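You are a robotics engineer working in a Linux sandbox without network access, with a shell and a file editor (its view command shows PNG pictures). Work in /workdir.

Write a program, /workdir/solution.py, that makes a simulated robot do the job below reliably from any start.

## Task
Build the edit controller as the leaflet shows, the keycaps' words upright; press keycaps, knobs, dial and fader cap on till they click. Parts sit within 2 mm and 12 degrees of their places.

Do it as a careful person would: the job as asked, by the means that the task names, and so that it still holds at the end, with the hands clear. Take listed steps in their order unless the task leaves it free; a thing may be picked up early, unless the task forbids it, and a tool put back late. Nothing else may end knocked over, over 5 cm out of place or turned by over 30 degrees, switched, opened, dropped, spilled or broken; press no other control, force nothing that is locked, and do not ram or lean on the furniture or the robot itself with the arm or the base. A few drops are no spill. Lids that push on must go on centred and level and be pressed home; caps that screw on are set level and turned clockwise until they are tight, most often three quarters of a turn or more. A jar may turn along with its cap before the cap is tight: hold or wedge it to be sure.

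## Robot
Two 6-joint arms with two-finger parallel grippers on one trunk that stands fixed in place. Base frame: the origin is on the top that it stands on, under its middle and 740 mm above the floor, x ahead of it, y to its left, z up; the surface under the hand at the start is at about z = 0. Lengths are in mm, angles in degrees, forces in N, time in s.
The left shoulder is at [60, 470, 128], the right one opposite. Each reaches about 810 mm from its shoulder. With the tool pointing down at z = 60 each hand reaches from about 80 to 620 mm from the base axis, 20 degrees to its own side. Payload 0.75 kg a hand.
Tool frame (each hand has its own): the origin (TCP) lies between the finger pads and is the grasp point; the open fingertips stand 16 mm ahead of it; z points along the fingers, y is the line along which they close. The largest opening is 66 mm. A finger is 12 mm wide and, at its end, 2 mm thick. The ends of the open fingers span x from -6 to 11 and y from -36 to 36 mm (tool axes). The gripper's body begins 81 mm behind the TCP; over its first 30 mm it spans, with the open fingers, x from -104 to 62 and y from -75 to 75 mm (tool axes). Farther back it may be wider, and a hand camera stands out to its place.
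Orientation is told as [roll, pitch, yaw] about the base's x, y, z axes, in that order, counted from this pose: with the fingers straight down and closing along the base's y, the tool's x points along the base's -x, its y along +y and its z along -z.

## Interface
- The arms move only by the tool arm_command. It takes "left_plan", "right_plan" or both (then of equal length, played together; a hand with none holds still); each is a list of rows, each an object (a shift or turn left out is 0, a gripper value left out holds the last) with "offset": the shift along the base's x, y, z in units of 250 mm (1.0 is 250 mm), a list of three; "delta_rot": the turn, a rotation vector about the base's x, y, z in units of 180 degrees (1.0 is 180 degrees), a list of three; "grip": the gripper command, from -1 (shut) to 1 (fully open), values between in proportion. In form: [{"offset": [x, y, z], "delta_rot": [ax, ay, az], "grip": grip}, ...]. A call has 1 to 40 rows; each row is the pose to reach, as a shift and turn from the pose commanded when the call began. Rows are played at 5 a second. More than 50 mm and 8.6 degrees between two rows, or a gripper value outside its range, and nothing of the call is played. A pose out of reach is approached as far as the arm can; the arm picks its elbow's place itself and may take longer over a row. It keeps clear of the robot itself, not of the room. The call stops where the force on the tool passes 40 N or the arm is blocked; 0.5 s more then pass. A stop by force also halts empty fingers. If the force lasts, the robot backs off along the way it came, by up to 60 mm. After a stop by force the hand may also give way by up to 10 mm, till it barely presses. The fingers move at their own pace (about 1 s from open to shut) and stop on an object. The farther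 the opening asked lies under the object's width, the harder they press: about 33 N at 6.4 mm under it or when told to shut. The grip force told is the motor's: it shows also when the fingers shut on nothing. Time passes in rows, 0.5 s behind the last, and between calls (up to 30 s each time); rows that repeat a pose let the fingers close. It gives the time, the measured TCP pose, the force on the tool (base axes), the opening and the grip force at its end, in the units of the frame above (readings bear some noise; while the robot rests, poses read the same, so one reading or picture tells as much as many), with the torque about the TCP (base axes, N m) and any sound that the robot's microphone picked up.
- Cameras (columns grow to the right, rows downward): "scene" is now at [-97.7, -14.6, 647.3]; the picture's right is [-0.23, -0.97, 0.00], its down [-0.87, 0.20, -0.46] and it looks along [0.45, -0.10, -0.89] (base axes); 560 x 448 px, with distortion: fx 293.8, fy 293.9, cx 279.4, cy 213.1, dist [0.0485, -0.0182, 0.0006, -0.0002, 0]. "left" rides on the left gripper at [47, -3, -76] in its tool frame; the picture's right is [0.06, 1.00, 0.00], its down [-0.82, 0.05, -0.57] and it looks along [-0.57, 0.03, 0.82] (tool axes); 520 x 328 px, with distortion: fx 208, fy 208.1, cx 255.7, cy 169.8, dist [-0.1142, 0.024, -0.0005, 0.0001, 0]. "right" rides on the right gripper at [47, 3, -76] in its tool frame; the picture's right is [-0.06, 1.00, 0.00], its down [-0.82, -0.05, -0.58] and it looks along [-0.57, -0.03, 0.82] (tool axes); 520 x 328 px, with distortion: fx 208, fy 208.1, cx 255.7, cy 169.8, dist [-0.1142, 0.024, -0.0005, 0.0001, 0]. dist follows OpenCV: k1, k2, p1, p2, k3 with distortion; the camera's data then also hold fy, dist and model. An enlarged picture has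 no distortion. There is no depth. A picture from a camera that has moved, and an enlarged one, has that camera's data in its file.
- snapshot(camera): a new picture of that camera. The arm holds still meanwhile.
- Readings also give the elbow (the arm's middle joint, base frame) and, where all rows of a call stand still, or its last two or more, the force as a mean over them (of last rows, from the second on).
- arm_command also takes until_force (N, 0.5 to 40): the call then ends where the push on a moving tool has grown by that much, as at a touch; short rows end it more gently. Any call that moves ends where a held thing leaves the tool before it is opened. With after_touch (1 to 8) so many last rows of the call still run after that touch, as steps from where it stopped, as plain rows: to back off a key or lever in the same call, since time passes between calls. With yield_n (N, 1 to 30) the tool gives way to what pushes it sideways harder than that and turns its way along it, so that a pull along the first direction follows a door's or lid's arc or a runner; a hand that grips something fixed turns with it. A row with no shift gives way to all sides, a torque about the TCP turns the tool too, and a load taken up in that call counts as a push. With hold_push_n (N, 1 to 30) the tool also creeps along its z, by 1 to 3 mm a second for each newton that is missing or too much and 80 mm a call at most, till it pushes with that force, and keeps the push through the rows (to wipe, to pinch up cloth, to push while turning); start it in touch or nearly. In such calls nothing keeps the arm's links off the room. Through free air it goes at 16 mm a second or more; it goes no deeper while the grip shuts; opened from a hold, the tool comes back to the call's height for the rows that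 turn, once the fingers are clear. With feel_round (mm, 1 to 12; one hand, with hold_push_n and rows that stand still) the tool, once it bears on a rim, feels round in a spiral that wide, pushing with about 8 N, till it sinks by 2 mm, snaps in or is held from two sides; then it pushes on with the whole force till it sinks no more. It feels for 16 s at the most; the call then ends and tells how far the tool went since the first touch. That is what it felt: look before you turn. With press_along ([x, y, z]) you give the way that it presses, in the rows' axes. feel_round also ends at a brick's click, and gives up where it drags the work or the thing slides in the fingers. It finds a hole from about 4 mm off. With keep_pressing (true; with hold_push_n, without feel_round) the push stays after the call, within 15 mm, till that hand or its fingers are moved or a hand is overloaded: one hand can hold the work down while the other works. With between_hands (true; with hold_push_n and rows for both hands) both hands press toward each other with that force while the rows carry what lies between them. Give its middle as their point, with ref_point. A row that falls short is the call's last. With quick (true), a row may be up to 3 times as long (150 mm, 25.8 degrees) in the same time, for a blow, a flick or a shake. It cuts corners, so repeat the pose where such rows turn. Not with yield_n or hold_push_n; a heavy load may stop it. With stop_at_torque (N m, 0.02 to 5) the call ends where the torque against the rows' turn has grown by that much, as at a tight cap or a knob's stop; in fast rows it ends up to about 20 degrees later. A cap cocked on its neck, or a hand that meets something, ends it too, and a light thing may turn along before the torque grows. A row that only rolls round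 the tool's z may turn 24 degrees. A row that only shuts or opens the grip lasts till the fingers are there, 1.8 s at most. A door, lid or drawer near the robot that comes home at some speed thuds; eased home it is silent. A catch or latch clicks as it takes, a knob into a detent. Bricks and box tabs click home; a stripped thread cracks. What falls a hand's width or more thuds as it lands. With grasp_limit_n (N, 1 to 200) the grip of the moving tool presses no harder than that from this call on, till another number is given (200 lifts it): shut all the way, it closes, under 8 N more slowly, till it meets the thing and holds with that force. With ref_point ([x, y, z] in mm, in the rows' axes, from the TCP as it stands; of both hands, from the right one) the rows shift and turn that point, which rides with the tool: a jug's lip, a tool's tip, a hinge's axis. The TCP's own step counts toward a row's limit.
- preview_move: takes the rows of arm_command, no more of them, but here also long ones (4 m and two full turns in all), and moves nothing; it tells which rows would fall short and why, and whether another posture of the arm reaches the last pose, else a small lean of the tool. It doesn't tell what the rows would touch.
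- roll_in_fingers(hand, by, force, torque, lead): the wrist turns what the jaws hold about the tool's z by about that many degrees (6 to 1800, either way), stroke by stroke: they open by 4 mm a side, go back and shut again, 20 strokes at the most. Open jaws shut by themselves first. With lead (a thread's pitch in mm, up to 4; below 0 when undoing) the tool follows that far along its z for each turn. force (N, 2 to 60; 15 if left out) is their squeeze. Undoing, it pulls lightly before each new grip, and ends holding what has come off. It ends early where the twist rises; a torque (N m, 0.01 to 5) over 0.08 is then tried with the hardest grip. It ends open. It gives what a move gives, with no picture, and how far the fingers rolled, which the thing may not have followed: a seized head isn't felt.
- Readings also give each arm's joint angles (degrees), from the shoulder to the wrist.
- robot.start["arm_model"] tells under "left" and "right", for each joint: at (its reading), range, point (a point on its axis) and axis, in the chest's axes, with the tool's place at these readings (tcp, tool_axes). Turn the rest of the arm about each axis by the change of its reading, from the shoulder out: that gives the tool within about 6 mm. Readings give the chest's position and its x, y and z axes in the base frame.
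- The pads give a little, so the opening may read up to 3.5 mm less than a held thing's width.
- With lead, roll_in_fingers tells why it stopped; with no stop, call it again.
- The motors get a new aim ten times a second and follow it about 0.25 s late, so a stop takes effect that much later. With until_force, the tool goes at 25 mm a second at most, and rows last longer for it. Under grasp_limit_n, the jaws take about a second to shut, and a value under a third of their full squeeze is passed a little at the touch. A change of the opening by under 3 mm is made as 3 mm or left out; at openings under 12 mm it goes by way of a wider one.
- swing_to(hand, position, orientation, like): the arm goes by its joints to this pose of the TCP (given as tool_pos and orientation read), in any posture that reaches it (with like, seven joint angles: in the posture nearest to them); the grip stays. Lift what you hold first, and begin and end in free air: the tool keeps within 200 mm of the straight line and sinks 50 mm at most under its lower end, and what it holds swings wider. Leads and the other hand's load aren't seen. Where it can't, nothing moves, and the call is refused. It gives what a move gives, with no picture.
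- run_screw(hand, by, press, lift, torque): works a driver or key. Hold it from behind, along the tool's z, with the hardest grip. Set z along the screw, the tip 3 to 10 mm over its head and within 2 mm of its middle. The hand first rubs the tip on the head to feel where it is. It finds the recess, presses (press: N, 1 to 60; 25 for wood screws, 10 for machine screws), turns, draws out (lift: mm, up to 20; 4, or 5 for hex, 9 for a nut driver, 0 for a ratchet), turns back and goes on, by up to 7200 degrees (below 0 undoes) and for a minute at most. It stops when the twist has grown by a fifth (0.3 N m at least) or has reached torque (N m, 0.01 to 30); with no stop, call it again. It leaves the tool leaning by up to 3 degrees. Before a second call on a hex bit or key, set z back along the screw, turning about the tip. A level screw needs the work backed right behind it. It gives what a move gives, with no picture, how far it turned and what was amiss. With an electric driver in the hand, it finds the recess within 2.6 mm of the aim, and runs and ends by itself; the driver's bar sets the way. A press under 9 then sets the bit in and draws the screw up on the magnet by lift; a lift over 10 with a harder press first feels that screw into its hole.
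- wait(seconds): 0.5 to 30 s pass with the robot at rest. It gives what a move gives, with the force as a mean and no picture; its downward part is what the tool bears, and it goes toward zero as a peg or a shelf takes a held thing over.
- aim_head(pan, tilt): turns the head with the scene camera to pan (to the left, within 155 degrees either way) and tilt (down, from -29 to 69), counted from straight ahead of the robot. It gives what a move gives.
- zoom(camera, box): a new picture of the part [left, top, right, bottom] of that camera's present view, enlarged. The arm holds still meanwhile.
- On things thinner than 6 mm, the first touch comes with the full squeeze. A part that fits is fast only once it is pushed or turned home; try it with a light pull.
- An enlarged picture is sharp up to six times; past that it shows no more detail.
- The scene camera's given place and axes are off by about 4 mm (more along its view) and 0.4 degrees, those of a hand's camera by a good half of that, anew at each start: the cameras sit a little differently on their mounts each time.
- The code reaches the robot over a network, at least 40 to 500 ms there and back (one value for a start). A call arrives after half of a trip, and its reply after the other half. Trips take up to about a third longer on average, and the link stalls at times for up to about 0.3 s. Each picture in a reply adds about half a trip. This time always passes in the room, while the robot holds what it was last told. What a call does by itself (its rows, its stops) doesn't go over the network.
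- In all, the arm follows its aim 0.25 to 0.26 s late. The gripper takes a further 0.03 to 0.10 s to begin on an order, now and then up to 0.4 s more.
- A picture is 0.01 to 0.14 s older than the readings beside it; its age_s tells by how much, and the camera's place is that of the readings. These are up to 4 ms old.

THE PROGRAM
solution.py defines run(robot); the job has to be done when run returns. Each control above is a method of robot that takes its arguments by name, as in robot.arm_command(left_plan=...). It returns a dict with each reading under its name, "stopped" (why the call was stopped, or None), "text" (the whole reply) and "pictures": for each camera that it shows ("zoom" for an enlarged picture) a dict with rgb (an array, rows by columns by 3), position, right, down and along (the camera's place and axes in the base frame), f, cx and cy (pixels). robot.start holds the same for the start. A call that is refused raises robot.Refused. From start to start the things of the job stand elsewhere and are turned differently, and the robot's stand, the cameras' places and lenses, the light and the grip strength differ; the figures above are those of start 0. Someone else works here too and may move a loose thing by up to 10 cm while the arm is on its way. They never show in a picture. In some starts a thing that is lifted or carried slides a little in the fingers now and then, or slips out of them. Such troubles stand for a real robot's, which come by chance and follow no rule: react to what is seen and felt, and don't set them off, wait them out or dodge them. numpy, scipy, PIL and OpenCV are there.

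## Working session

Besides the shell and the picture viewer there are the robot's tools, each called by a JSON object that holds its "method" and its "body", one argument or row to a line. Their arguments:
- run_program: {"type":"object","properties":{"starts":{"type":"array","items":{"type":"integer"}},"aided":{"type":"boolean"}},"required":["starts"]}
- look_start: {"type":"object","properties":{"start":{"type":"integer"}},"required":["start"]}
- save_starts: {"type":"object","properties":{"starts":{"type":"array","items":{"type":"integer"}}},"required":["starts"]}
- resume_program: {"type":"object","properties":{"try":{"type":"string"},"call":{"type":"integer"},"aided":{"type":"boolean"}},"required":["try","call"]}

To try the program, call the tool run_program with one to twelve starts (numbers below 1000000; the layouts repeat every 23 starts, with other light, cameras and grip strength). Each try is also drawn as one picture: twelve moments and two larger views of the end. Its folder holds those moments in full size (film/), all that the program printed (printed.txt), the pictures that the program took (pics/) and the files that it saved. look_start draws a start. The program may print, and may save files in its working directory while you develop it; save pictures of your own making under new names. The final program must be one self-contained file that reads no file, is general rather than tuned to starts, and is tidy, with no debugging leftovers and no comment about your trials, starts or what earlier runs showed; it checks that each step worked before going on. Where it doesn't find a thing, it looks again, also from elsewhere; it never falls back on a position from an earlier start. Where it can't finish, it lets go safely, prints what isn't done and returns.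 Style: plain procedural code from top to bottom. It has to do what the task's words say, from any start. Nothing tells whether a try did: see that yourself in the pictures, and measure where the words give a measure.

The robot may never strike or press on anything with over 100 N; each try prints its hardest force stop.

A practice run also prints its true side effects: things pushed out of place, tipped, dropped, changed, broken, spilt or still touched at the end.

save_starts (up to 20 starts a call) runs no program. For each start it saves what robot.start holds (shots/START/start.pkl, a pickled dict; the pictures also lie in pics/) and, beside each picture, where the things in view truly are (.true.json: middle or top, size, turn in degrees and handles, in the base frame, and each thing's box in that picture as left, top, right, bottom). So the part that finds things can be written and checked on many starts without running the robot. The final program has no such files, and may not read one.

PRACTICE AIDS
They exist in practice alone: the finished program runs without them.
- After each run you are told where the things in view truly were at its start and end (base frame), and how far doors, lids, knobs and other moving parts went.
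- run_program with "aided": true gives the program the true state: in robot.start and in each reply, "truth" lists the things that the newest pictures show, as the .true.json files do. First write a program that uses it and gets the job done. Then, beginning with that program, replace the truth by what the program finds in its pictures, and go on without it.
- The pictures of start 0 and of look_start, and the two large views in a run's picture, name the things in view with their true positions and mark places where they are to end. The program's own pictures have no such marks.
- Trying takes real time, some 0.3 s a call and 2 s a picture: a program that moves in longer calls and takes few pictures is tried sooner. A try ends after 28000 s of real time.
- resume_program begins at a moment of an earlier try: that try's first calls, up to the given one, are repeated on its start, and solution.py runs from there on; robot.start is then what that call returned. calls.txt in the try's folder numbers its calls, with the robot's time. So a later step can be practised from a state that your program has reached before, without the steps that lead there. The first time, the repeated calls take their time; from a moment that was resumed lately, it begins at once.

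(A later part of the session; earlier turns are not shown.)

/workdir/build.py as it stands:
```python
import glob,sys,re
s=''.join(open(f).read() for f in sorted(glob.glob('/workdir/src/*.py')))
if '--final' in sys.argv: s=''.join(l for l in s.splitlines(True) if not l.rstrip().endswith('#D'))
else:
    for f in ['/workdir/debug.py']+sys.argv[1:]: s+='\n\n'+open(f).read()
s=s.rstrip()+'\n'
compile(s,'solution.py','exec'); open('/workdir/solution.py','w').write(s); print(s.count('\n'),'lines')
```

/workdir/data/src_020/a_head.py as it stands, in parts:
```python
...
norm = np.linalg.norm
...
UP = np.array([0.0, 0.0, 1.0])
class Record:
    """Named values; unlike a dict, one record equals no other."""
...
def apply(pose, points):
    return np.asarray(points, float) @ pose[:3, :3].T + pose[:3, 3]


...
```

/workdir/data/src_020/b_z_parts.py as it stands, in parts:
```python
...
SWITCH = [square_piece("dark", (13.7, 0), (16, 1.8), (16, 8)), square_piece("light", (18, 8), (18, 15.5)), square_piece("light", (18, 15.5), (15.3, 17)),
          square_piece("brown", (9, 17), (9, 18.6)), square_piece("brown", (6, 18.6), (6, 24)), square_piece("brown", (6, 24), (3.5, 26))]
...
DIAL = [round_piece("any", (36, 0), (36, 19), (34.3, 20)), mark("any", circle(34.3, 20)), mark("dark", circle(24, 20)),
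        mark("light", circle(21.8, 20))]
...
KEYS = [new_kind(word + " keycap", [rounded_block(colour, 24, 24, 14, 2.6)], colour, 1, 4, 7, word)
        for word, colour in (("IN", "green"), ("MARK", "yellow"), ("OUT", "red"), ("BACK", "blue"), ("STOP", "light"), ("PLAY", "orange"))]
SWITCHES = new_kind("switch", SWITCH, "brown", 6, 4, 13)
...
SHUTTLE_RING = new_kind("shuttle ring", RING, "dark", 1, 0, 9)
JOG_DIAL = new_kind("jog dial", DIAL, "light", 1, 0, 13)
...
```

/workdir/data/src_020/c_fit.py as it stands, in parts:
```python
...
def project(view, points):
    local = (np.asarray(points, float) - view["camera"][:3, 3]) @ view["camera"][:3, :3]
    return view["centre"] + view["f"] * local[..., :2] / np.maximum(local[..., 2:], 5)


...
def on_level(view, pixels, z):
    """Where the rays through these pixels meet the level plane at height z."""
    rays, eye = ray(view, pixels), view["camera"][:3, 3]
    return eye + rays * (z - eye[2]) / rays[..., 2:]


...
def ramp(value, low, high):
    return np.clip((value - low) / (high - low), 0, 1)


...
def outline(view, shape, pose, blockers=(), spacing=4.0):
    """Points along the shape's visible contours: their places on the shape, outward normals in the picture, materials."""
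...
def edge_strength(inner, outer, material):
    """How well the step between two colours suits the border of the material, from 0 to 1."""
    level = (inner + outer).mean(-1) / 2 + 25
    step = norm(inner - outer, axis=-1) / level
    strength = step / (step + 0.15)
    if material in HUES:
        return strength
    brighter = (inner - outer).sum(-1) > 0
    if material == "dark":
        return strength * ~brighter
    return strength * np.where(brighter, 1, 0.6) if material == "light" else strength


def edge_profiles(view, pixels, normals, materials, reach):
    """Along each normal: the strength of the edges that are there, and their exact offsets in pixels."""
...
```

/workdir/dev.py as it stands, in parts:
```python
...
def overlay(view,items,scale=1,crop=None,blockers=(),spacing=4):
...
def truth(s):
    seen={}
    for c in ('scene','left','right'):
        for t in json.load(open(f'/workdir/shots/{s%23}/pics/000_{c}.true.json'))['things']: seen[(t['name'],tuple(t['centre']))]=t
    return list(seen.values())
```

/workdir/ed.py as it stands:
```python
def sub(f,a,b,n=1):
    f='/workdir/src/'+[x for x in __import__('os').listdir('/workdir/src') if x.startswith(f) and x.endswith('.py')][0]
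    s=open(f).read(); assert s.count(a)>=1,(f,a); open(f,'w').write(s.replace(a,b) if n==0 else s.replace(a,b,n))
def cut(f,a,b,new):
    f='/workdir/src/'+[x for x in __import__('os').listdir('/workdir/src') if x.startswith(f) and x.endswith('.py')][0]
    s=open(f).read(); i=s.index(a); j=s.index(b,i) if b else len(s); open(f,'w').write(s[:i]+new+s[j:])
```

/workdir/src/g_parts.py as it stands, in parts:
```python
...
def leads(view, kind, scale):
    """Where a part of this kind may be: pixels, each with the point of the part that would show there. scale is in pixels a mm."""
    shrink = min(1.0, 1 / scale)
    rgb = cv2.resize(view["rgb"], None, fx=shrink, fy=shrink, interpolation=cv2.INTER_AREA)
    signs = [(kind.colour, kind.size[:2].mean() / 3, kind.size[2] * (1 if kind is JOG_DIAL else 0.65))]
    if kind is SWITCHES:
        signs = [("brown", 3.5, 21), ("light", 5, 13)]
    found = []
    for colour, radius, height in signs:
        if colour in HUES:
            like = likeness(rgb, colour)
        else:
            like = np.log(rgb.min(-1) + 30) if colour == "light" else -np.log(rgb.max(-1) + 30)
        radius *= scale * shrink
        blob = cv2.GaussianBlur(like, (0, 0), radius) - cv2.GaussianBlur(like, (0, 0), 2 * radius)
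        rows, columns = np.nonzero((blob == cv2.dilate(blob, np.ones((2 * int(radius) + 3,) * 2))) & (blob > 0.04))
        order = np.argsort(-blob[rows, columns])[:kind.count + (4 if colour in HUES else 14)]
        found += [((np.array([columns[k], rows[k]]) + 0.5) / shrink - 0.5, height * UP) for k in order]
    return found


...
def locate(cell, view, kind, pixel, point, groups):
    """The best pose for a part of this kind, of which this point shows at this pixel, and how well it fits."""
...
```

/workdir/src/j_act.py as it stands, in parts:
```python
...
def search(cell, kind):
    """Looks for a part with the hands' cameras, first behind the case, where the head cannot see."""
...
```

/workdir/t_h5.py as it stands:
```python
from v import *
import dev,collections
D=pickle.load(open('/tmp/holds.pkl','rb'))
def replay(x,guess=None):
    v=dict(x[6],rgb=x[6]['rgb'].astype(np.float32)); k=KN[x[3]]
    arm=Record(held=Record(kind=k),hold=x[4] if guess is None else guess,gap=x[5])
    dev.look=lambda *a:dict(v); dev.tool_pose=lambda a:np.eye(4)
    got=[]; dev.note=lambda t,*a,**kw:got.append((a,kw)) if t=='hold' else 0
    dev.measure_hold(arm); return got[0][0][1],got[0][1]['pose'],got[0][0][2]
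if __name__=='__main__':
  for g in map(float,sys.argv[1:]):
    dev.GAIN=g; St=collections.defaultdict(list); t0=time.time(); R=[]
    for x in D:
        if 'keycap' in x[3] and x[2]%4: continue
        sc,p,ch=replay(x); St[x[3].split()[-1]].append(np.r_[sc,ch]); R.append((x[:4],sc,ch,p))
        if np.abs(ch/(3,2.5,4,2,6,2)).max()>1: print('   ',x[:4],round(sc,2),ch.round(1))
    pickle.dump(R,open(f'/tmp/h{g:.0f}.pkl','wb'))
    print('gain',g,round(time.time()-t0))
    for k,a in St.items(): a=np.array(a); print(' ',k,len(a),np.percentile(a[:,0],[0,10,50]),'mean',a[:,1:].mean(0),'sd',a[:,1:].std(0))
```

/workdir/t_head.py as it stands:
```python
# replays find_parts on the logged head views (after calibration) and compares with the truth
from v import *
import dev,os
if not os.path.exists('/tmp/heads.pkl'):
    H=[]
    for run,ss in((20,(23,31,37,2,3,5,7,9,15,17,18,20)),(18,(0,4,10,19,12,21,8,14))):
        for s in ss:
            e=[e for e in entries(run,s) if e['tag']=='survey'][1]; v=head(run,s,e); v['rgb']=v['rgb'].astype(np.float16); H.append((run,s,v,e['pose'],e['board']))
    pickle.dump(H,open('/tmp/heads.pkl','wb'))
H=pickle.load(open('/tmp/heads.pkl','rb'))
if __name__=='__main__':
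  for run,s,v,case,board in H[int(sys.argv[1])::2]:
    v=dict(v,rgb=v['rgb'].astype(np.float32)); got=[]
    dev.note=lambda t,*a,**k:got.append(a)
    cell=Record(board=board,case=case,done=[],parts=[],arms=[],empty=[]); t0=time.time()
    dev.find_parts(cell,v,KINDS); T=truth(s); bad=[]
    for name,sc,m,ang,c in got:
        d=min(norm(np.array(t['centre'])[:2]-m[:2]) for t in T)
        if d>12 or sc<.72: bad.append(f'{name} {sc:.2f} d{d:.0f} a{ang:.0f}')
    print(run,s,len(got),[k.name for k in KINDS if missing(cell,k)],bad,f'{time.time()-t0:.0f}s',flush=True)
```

View /workdir/m.png

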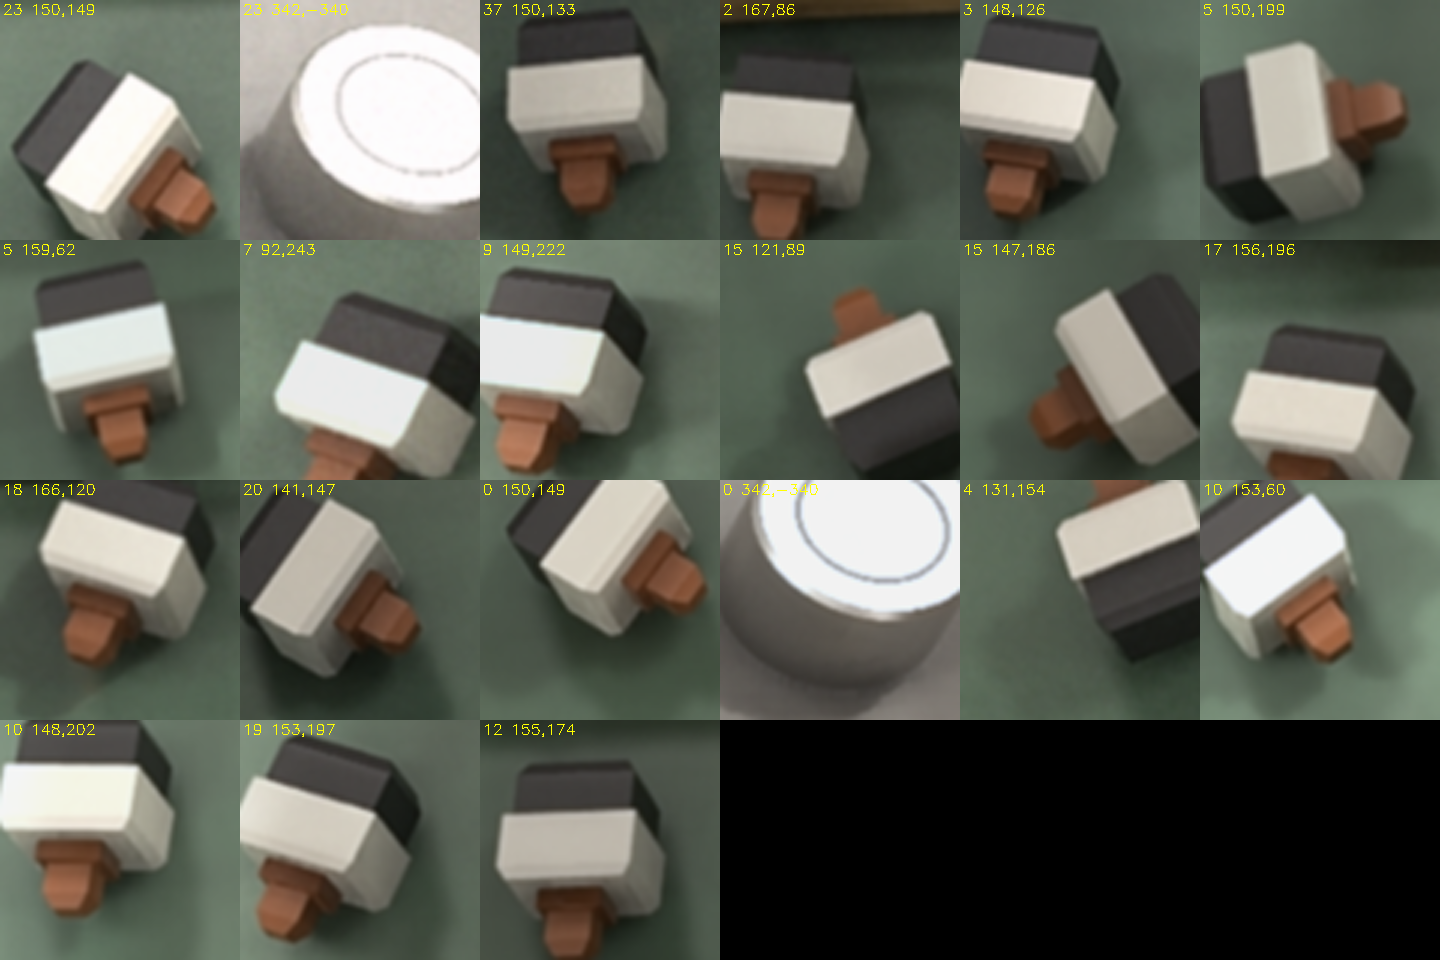

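```bash
cd /workdir; cat > e3.py <<'EOF'
from ed import *
sub('c_','return strength * ~brighter','return strength * (~brighter | (inner.max(-1) < 80))')
EOF
python3 e3.py; python3 t_head.py 0 > /tmp/a1.txt & python3 t_head.py 1 > /tmp/a2.txt; wait; cat /tmp/a1.txt /tmp/a2.txt | sed -E "s/'(fader cap|knob) 0.[789][0-9] d[0-9]+ a0',? ?//g"; cat > t_x.py <<'EOF'
from t_head import *
run,s,v,case,board=H[0]; v=dict(v,rgb=v['rgb'].astype(np.float32))
cell=Record(board=board,case=case,done=[],parts=[],arms=[],empty=[])
scale=v['f']/norm(v['camera'][:3,3]-board[:3,3])
for px,pt in leads(v,JOG_DIAL,scale): print(on_level(v,px,35).round(),end=' ')
c=np.array([342,-340,35.]); p,sc=locate(cell,v,JOG_DIAL,project(v,c),20*UP,(0,)); print(sc,p[:3,3])
cv2.imwrite('m.png',np.hstack([overlay(v,[(DIAL,p)],2,300),cv2.resize(np.clip(v['rgb'],0,255).astype(np.uint8)[...,::-1],None,fx=600/v['rgb'].shape[0],fy=600/v['rgb'].shape[0],interpolation=cv2.INTER_AREA)]))
EOF
python3 t_x.py
```

```text
20 23 16 ['jog dial'] ['switch 0.72 d7 a90'] 33s
20 37 17 [] [] 13s
20 3 17 [] [] 13s
20 7 17 [] ['switch 0.65 d7 a90'] 33s
20 15 17 [] ['switch 0.63 d7 a93'] 36s
20 18 17 [] ['switch 0.68 d4 a90'] 35s
18 0 17 [] ['switch 0.72 d8 a90'] 14s
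18 10 17 [] ['switch 0.70 d6 a90', 'switch 0.62 d6 a90'] 38s
18 12 17 [] ['switch 0.70 d5 a90'] 33s
18 8 17 [] [] 12s
20 31 17 [] [] 12s
20 2 17 [] ['switch 0.59 d9 a90'] 34s
20 5 17 [] ['switch 0.69 d2 a90', 'switch 0.67 d2 a90'] 33s
20 9 17 [] ['switch 0.63 d7 a90'] 28s
20 17 17 [] ['switch 0.72 d11 a90'] 11s
20 20 17 [] [] 11s
18 4 17 [] ['shuttle ring 0.85 d12 a1', 'switch 0.84 d12 a0', 'switch 0.78 d12 a0', 'switch 0.64 d11 a93'] 33s
18 19 17 [] ['fader cap 0.73 d47 a180', 'switch 0.66 d6 a90'] 31s
18 21 17 [] [] 9s
18 14 17 [] [] 14s
[ 222. -164.   35.] [ 220. -107.   35.] [ 192. -327.   35.] [220.  58.  35.] [220.  33.  35.] [220. -42.  35.] [220.  -8.  35.] [  71. -379.   35.] [ 142. -221.   35.] [ 151. -400.   35.] [ 271. -236.   35.] [  51. -329.   35.] [ 147. -315.   35.] [195. 107.  35.] [  20. -331.   35.] 0.8389236338739421 [ 336.38 -342.73   14.96]
```

View /workdir/m.png

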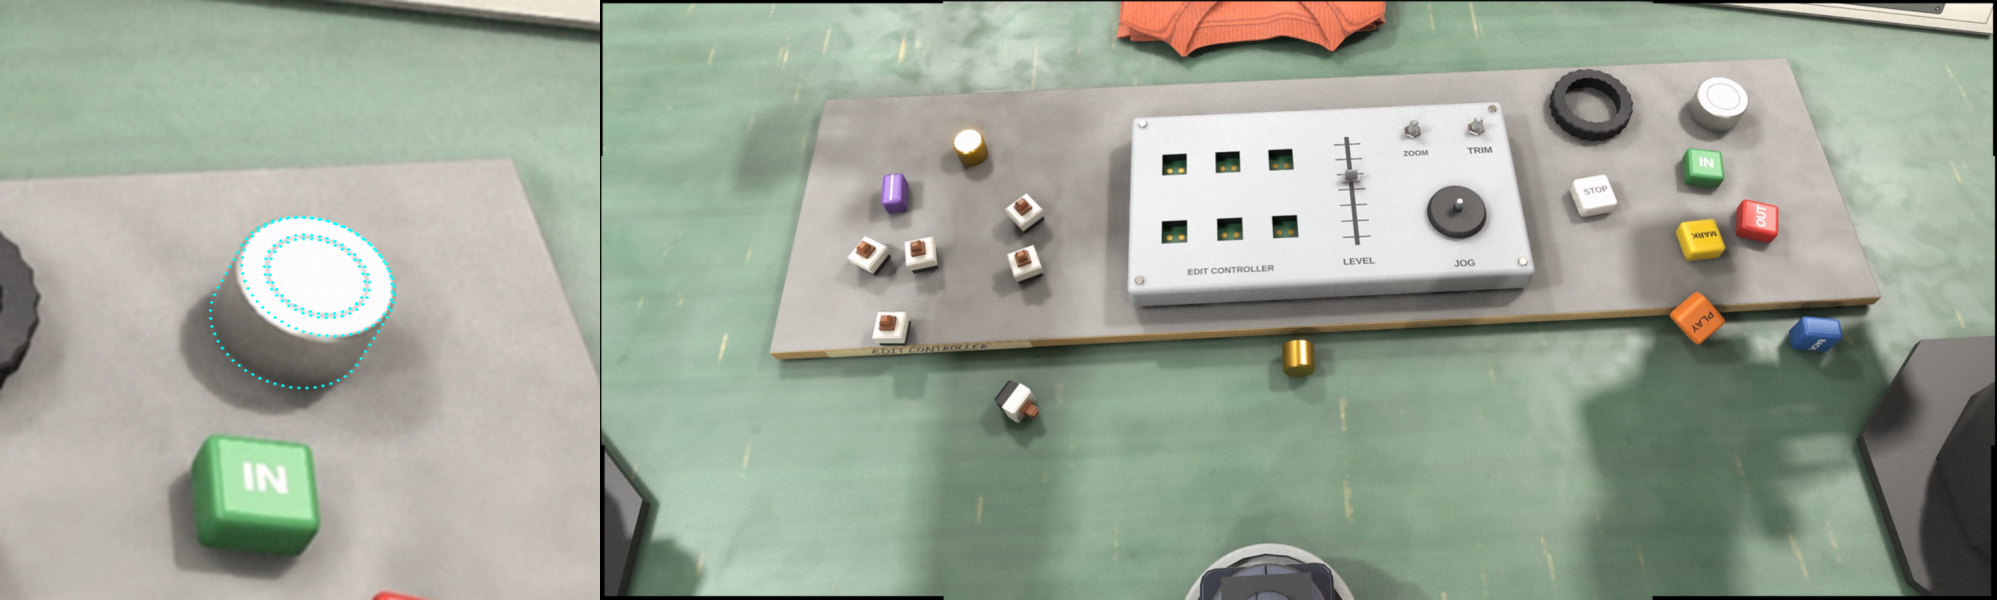

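```bash
cd /workdir; cat > t_x.py <<'EOF'
from t_head import *
import re
def ranks(v,kind,scale,c):
    shrink=min(1,1/scale); rgb=cv2.resize(v['rgb'],None,fx=shrink,fy=shrink,interpolation=cv2.INTER_AREA)
    colour,radius,height=kind.colour,kind.size[:2].mean()/3,kind.size[2]*(1 if kind is JOG_DIAL else .65)
    if kind is SWITCHES: colour,radius,height='light',5,13
    like=np.log(rgb.min(-1)+30) if colour=='light' else -np.log(rgb.max(-1)+30)
    radius*=scale*shrink
    a=cv2.GaussianBlur(like,(0,0),radius); blob=a-cv2.GaussianBlur(like,(0,0),2*radius)
    xx,yy,xy=[cv2.Sobel(a,-1,*o)/4 for o in((2,0),(0,2),(1,1))]
    an=radius**2*np.hypot((xx-yy)/2,xy); out=[]
    for k in (0,1.2,2):
        b=blob-k*an
        r,cc=np.nonzero((b==cv2.dilate(b,np.ones((2*int(radius)+3,)*2)))&(b>0.02))
        o=np.argsort(-b[r,cc]); px=(np.c_[cc,r][o]+.5)/shrink-.5
        d=norm(px-project(v,c),axis=1)/scale; near=np.flatnonzero(d<kind.size[0]*.45)
        out.append(f'{near[0]}({d[near[0]]:.0f},{b[r,cc][o][near[0]]:.2f})' if len(near) else '-')
    return '/'.join(out)
for run,s,v,case,board in H:
    v=dict(v,rgb=v['rgb'].astype(np.float32)); scale=v['f']/norm(v['camera'][:3,3]-board[:3,3]); out=[]
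    L=open(f'data/r{run}/{s}/log.txt').read()
    for kind in (JOG_DIAL,SHUTTLE_RING,KEYS[4]):
        m=re.search(r'part '+kind.name+r' [\d.]+ \[(.*?)\]',L); c=np.array(m.group(1).split(),float) if m else np.array([336,-342,25.]) if kind is JOG_DIAL else None
        if c is not None: out.append(kind.name[:4]+' '+ranks(v,kind,scale,c+kind.size[2]*(.5 if kind is JOG_DIAL else .15)*UP))
    print(s,*out)
EOF
python3 t_x.py
```

```text
23 jog  16(6,0.14)/11(14,0.11)/9(15,0.11)
31 jog  4(3,0.18)/5(11,0.14)/6(11,0.14) shut 1(3,0.26)/0(2,0.25)/0(5,0.24) STOP 1(3,0.24)/0(5,0.22)/0(7,0.21)
37 jog  1(4,0.22)/3(11,0.17)/3(11,0.17) shut 1(4,0.25)/0(4,0.24)/0(4,0.23) STOP 1(3,0.26)/0(7,0.24)/0(7,0.23)
2 jog  0(3,0.23)/0(11,0.18)/0(11,0.18) shut 1(4,0.25)/0(2,0.24)/0(2,0.23) STOP 1(3,0.27)/0(5,0.25)/0(7,0.25)
3 jog  10(5,0.17)/14(12,0.13)/12(12,0.13) shut 2(5,0.26)/0(5,0.25)/0(7,0.25) STOP 4(4,0.24)/1(8,0.22)/1(8,0.22)
5 jog  9(5,0.16)/8(14,0.12)/8(14,0.12) shut 1(5,0.25)/0(4,0.24)/0(6,0.24) STOP 5(4,0.21)/1(7,0.19)/1(8,0.19)
7 jog  1(3,0.20)/2(10,0.16)/2(11,0.15) shut 1(2,0.25)/0(2,0.24)/0(2,0.23) STOP 1(3,0.24)/0(6,0.22)/0(6,0.22)
9 jog  2(3,0.19)/2(11,0.15)/2(11,0.15) shut 1(3,0.25)/0(4,0.25)/0(6,0.25) STOP 1(3,0.21)/1(5,0.20)/0(6,0.19)
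15 jog  2(3,0.21)/3(10,0.16)/2(11,0.16) shut 0(4,0.26)/0(1,0.25)/0(2,0.25) STOP 1(3,0.26)/0(7,0.24)/0(7,0.24)
17 jog  3(4,0.20)/2(12,0.15)/2(12,0.14) shut 1(3,0.25)/0(3,0.24)/0(3,0.24) STOP 3(4,0.22)/1(6,0.21)/1(6,0.20)
18 jog  7(4,0.18)/3(12,0.14)/3(12,0.14) shut 2(4,0.26)/0(6,0.25)/0(8,0.24) STOP 4(3,0.22)/0(7,0.21)/0(7,0.20)
20 jog  1(3,0.23)/1(11,0.18)/1(11,0.17) shut 0(2,0.25)/0(5,0.24)/0(5,0.24) STOP 0(4,0.32)/2(2,0.23)/2(2,0.20)
0 jog  0(4,0.19)/2(11,0.15)/1(12,0.15) shut 1(4,0.25)/0(2,0.24)/0(2,0.24) STOP 2(3,0.22)/1(5,0.21)/1(6,0.21)
4 jog  1(3,0.21)/1(10,0.17)/1(10,0.17) shut 0(3,0.26)/0(6,0.25)/0(8,0.25) STOP 1(2,0.24)/1(5,0.22)/0(6,0.21)
10 jog  13(5,0.13)/17(13,0.09)/17(14,0.09) shut 0(4,0.27)/0(2,0.25)/0(3,0.24) STOP 1(5,0.21)/2(6,0.18)/3(6,0.17)
19 jog  1(4,0.19)/3(11,0.14)/3(13,0.14) shut 1(2,0.26)/1(4,0.25)/1(4,0.24) STOP 1(3,0.21)/1(5,0.19)/0(6,0.19)
12 jog  0(3,0.24)/1(10,0.19)/1(11,0.18) shut 1(3,0.23)/0(3,0.21)/0(3,0.19) STOP 0(4,0.32)/0(4,0.27)/0(3,0.23)
21 jog  1(4,0.22)/4(10,0.18)/4(11,0.17) shut 0(3,0.26)/0(4,0.25)/0(6,0.24) STOP 1(2,0.28)/0(2,0.26)/0(4,0.25)
8 jog  0(3,0.23)/1(9,0.19)/1(10,0.19) shut 1(3,0.25)/0(1,0.24)/0(1,0.24) STOP 1(2,0.28)/0(4,0.26)/0(6,0.25)
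14 jog  2(4,0.22)/2(12,0.17)/2(12,0.17) shut 1(4,0.26)/0(5,0.25)/0(6,0.25) STOP 1(4,0.26)/0(8,0.23)/0(8,0.22)
```

```bash
cd /workdir; cat > t_x.py <<'EOF'
from t_head import *
import re
def ranks(v,kind,scale,c):
    shrink=min(1,1/scale); rgb=cv2.resize(v['rgb'],None,fx=shrink,fy=shrink,interpolation=cv2.INTER_AREA)
    colour,radius,height=kind.colour,kind.size[:2].mean()/3,kind.size[2]*(1 if kind is JOG_DIAL else .65)
    if kind is SWITCHES: colour,radius,height='light',5,13
    radius*=scale*shrink; out=[]; m=rgb.min(-1)
    size=2*int(2.2*radius)+1
    for like in (np.log(m+30),m/140,np.log(m+30)-cv2.morphologyEx(np.log(m+30),cv2.MORPH_OPEN,np.ones((size,size)))):
        b=cv2.GaussianBlur(like,(0,0),radius)-cv2.GaussianBlur(like,(0,0),2*radius)
        r,cc=np.nonzero((b==cv2.dilate(b,np.ones((2*int(radius)+3,)*2)))&(b>0.02))
        o=np.argsort(-b[r,cc]); px=(np.c_[cc,r][o]+.5)/shrink-.5
        d=norm(px-project(v,c),axis=1)/scale; near=np.flatnonzero(d<kind.size[0]*.45)
        out.append(f'{near[0]}({d[near[0]]:.0f},{b[r,cc][o][near[0]]:.2f})' if len(near) else '-')
    return '/'.join(out)
for run,s,v,case,board in H:
    v=dict(v,rgb=v['rgb'].astype(np.float32)); scale=v['f']/norm(v['camera'][:3,3]-board[:3,3]); out=[]
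    L=open(f'data/r{run}/{s}/log.txt').read()
    for kind in (JOG_DIAL,KEYS[4]):
        m=re.search(r'part '+kind.name+r' [\d.]+ \[(.*?)\]',L); c=np.array(m.group(1).split(),float) if m else np.array([336,-342,25.]) if kind is JOG_DIAL else None
        if c is not None: out.append(kind.name[:4]+' '+ranks(v,kind,scale,c+kind.size[2]*(.5 if kind is JOG_DIAL else .15)*UP))
    print(s,*out)
EOF
python3 t_x.py
```

```text
23 jog  16(6,0.14)/3(5,0.22)/38(5,0.05)
31 jog  4(3,0.18)/1(2,0.25)/34(3,0.09) STOP 1(3,0.24)/1(2,0.32)/22(2,0.22)
37 jog  1(4,0.22)/0(3,0.30)/23(2,0.15) STOP 1(3,0.26)/1(2,0.33)/17(3,0.21)
2 jog  0(3,0.23)/0(2,0.31)/18(2,0.15) STOP 1(3,0.27)/1(3,0.34)/7(2,0.25)
3 jog  10(5,0.17)/1(4,0.25)/35(5,0.07) STOP 4(4,0.24)/1(3,0.33)/34(3,0.15)
5 jog  9(5,0.16)/1(4,0.23)/38(5,0.06) STOP 5(4,0.21)/2(3,0.28)/39(2,0.16)
7 jog  1(3,0.20)/0(2,0.28)/37(2,0.08) STOP 1(3,0.24)/1(3,0.32)/19(1,0.20)
9 jog  2(3,0.19)/0(2,0.26)/23(1,0.16) STOP 1(3,0.21)/1(2,0.30)/19(2,0.20)
15 jog  2(3,0.21)/0(2,0.29)/22(2,0.14) STOP 1(3,0.26)/1(3,0.35)/16(2,0.23)
17 jog  3(4,0.20)/0(2,0.27)/31(3,0.11) STOP 3(4,0.22)/1(3,0.29)/24(2,0.17)
18 jog  7(4,0.18)/0(3,0.26)/29(3,0.11) STOP 4(3,0.22)/1(3,0.32)/30(3,0.15)
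20 jog  1(3,0.23)/0(3,0.30)/22(2,0.15) STOP 0(4,0.32)/1(3,0.37)/0(2,0.41)
0 jog  0(4,0.19)/0(3,0.27)/30(3,0.11) STOP 2(3,0.22)/1(2,0.32)/18(1,0.21)
4 jog  1(3,0.21)/0(2,0.29)/27(2,0.16) STOP 1(2,0.24)/1(1,0.34)/15(2,0.24)
10 jog  13(5,0.13)/5(4,0.20)/33(5,0.04) STOP 1(5,0.21)/2(4,0.29)/36(1,0.14)
19 jog  1(4,0.19)/0(3,0.27)/33(1,0.10) STOP 1(3,0.21)/1(2,0.30)/23(1,0.19)
12 jog  0(3,0.24)/0(2,0.32)/24(2,0.15) STOP 0(4,0.32)/1(3,0.40)/3(2,0.33)
21 jog  1(4,0.22)/0(3,0.30)/14(1,0.19) STOP 1(2,0.28)/1(2,0.36)/7(0,0.30)
8 jog  0(3,0.23)/0(2,0.30)/22(2,0.16) STOP 1(2,0.28)/1(2,0.34)/8(1,0.27)
14 jog  2(4,0.22)/0(3,0.31)/24(2,0.16) STOP 1(4,0.26)/1(3,0.35)/15(3,0.22)
```

```bash
cd /workdir; cat > e3.py <<'EOF'
from ed import *
sub('g_','like = np.log(rgb.min(-1) + 30) if','like = rgb.min(-1) / 140 if')
EOF
python3 e3.py; cat > t_x.py <<'EOF'
from t_head import *
ims=[]
for run,s,v,case,board in H:
    if s not in (2,7,9,10,15,4): continue
    v=dict(v,rgb=v['rgb'].astype(np.float32)); cell=Record(board=board,case=case,done=[],parts=[],arms=[],empty=[])
    scale=v['f']/norm(v['camera'][:3,3]-board[:3,3])
    for t in truth(s):
        c=np.array(t['centre'])
        if 'switch' in t['name'] and c[2]<12:
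            px,pt=min([l for l in leads(v,SWITCHES,scale) if l[1][2]>20],key=lambda l:norm(l[0]-project(v,c)))
            p,sc=locate(cell,v,SWITCHES,px,pt,(1,))
            pl,no,ma=outline(v,SWITCH,p,(),2); st,ex=edge_profiles(v,project(v,apply(p,pl)),no,ma,3)
            q=(ramp(st,.1,.45)*np.exp(-.5*ex**2)).max(1)
            print(s,round(sc,2),{m:(round(q[ma==m].mean(),2),int((ma==m).sum())) for m in set(ma)})
            im=overlay(v,[(SWITCH,p)],4,90,spacing=2.5); ims.append(im)
ims+=[ims[0]*0]*(-len(ims)%4)
cv2.imwrite('m.png',np.vstack([np.hstack(ims[i:i+4]) for i in range(0,len(ims),4)]))
EOF
python3 t_x.py
```

```text
2 0.59 {np.str_('light'): (np.float64(0.71), 90), np.str_('brown'): (np.float64(0.5), 45), np.str_('dark'): (np.float64(0.62), 32)}
7 0.65 {np.str_('light'): (np.float64(0.64), 84), np.str_('brown'): (np.float64(0.55), 51), np.str_('dark'): (np.float64(0.99), 37)}
9 0.63 {np.str_('light'): (np.float64(0.65), 86), np.str_('brown'): (np.float64(0.46), 49), np.str_('dark'): (np.float64(0.97), 35)}
15 0.63 {np.str_('light'): (np.float64(0.66), 67), np.str_('brown'): (np.float64(0.52), 28), np.str_('dark'): (np.float64(0.72), 54)}
15 0.77 {np.str_('light'): (np.float64(0.87), 69), np.str_('brown'): (np.float64(0.48), 35), np.str_('dark'): (np.float64(0.97), 56)}
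4 0.42 {np.str_('light'): (np.float64(0.67), 71), np.str_('brown'): (np.float64(0.0), 16), np.str_('dark'): (np.float64(0.32), 58)}
10 0.61 {np.str_('light'): (np.float64(0.66), 86), np.str_('brown'): (np.float64(0.44), 44), np.str_('dark'): (np.float64(0.92), 31)}
10 0.7 {np.str_('light'): (np.float64(0.7), 87), np.str_('brown'): (np.float64(0.61), 48), np.str_('dark'): (np.float64(0.95), 34)}
```

View /workdir/m.png

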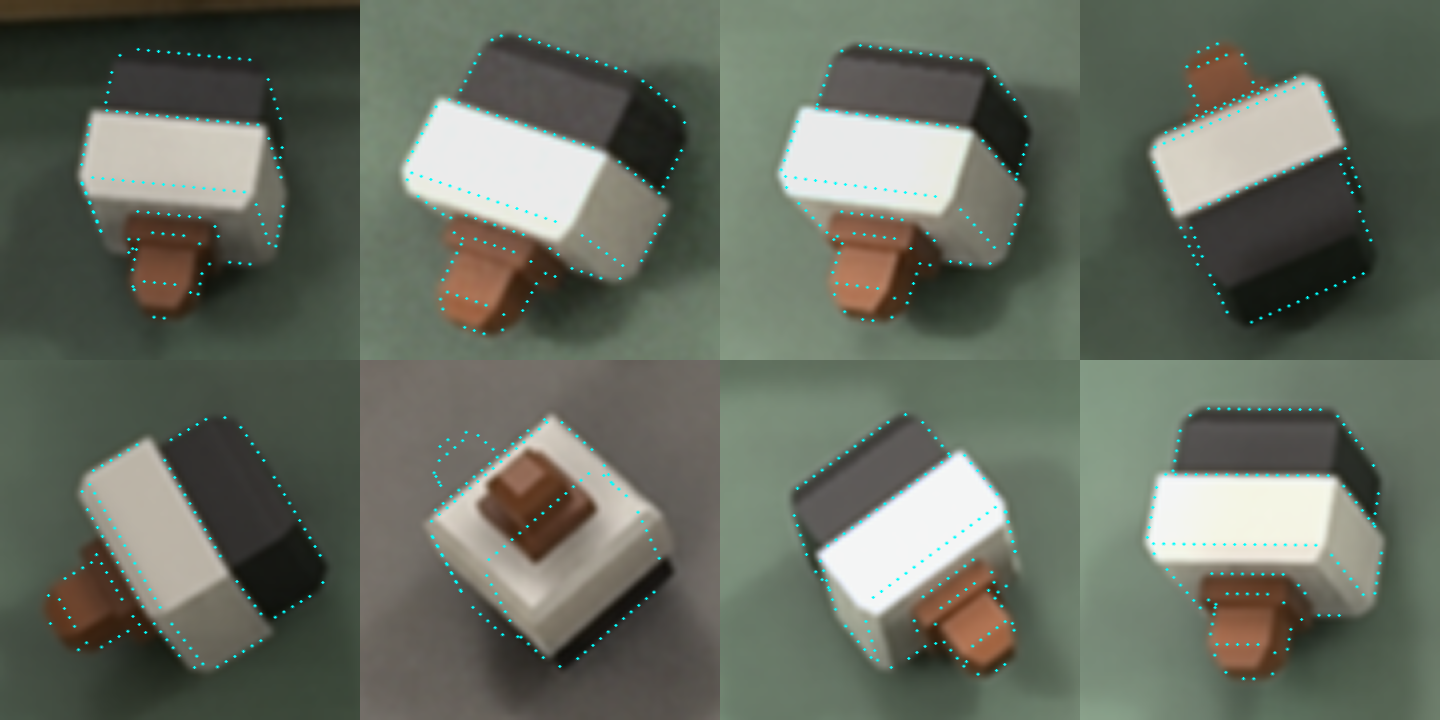

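```bash
cd /workdir; python3 t_head.py 0 > /tmp/a1.txt & python3 t_head.py 1 > /tmp/a2.txt; wait; cat /tmp/a1.txt /tmp/a2.txt | sed -E "s/'(fader cap|knob) 0.[789][0-9] d[0-9]+ a0',? ?//g"
```

```text
20 23 17 [] ['switch 0.72 d7 a90'] 14s
20 37 17 [] [] 13s
20 3 17 [] [] 12s
20 7 17 [] ['switch 0.65 d7 a90'] 21s
20 15 17 [] ['switch 0.63 d7 a93'] 36s
20 18 17 [] ['switch 0.68 d4 a90'] 32s
18 0 17 [] ['switch 0.72 d8 a90'] 11s
18 10 17 [] ['switch 0.70 d6 a90', 'switch 0.62 d6 a90'] 31s
18 12 17 [] ['switch 0.70 d5 a90'] 24s
18 8 17 [] [] 9s
20 31 17 [] [] 12s
20 2 17 [] ['switch 0.59 d9 a90'] 32s
20 5 17 [] ['switch 0.69 d2 a90', 'switch 0.67 d2 a90'] 34s
20 9 17 [] ['switch 0.63 d7 a90'] 24s
20 17 17 [] ['switch 0.72 d11 a90'] 12s
20 20 17 [] [] 11s
18 4 17 [] ['shuttle ring 0.85 d12 a1', 'switch 0.84 d12 a0', 'switch 0.79 d12 a0', 'switch 0.64 d11 a93'] 26s
18 19 17 [] ['fader cap 0.73 d47 a180', 'switch 0.66 d6 a90'] 27s
18 21 17 [] [] 7s
18 14 17 [] [] 11s
```

```bash
cd /workdir; (timeout 550 python3 t_mock.py 0 3 > /tmp/a1.txt 2>&1 & timeout 550 python3 t_mock.py 3 6 > /tmp/a2.txt 2>&1; wait); cat /tmp/a1.txt /tmp/a2.txt | cut -c1-250; python3 build.py
```

```text
All parts are mounted.
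0 0 0 4 {'MOVE': 25, 'END': 1}
All parts are mounted.
1 3 0.03 4 {'MOVE': 23, 'END': 1}
All parts are mounted.
2 7 0.08 4 {'MOVE': 34, 'MISSED': 5, 'DROPPED': 2, 'TROUBLE': 2, 'STOP': 4, 'SHORT': 4, 'search': 4, 'LOOK AT SEAT': 1, 'END': 1}
All parts are mounted.
3 8 0 4 {'MOVE': 22, 'END': 1}
All parts are mounted.
4 10 0.03 5 {'MOVE': 28, 'MISSED': 1, 'TROUBLE': 1, 'END': 1}
All parts are mounted.
5 14 0.08 4 {'MOVE': 23, 'STOP': 4, 'SHORT': 4, 'UNFIT': 2, 'TROUBLE': 3, 'DROPPED': 1, 'search': 1, 'MISSED': 2, 'END': 1}
1623 lines
```

```bash
cd /workdir; cp solution.py data/solution_021.py
```

```text
(no output)
```

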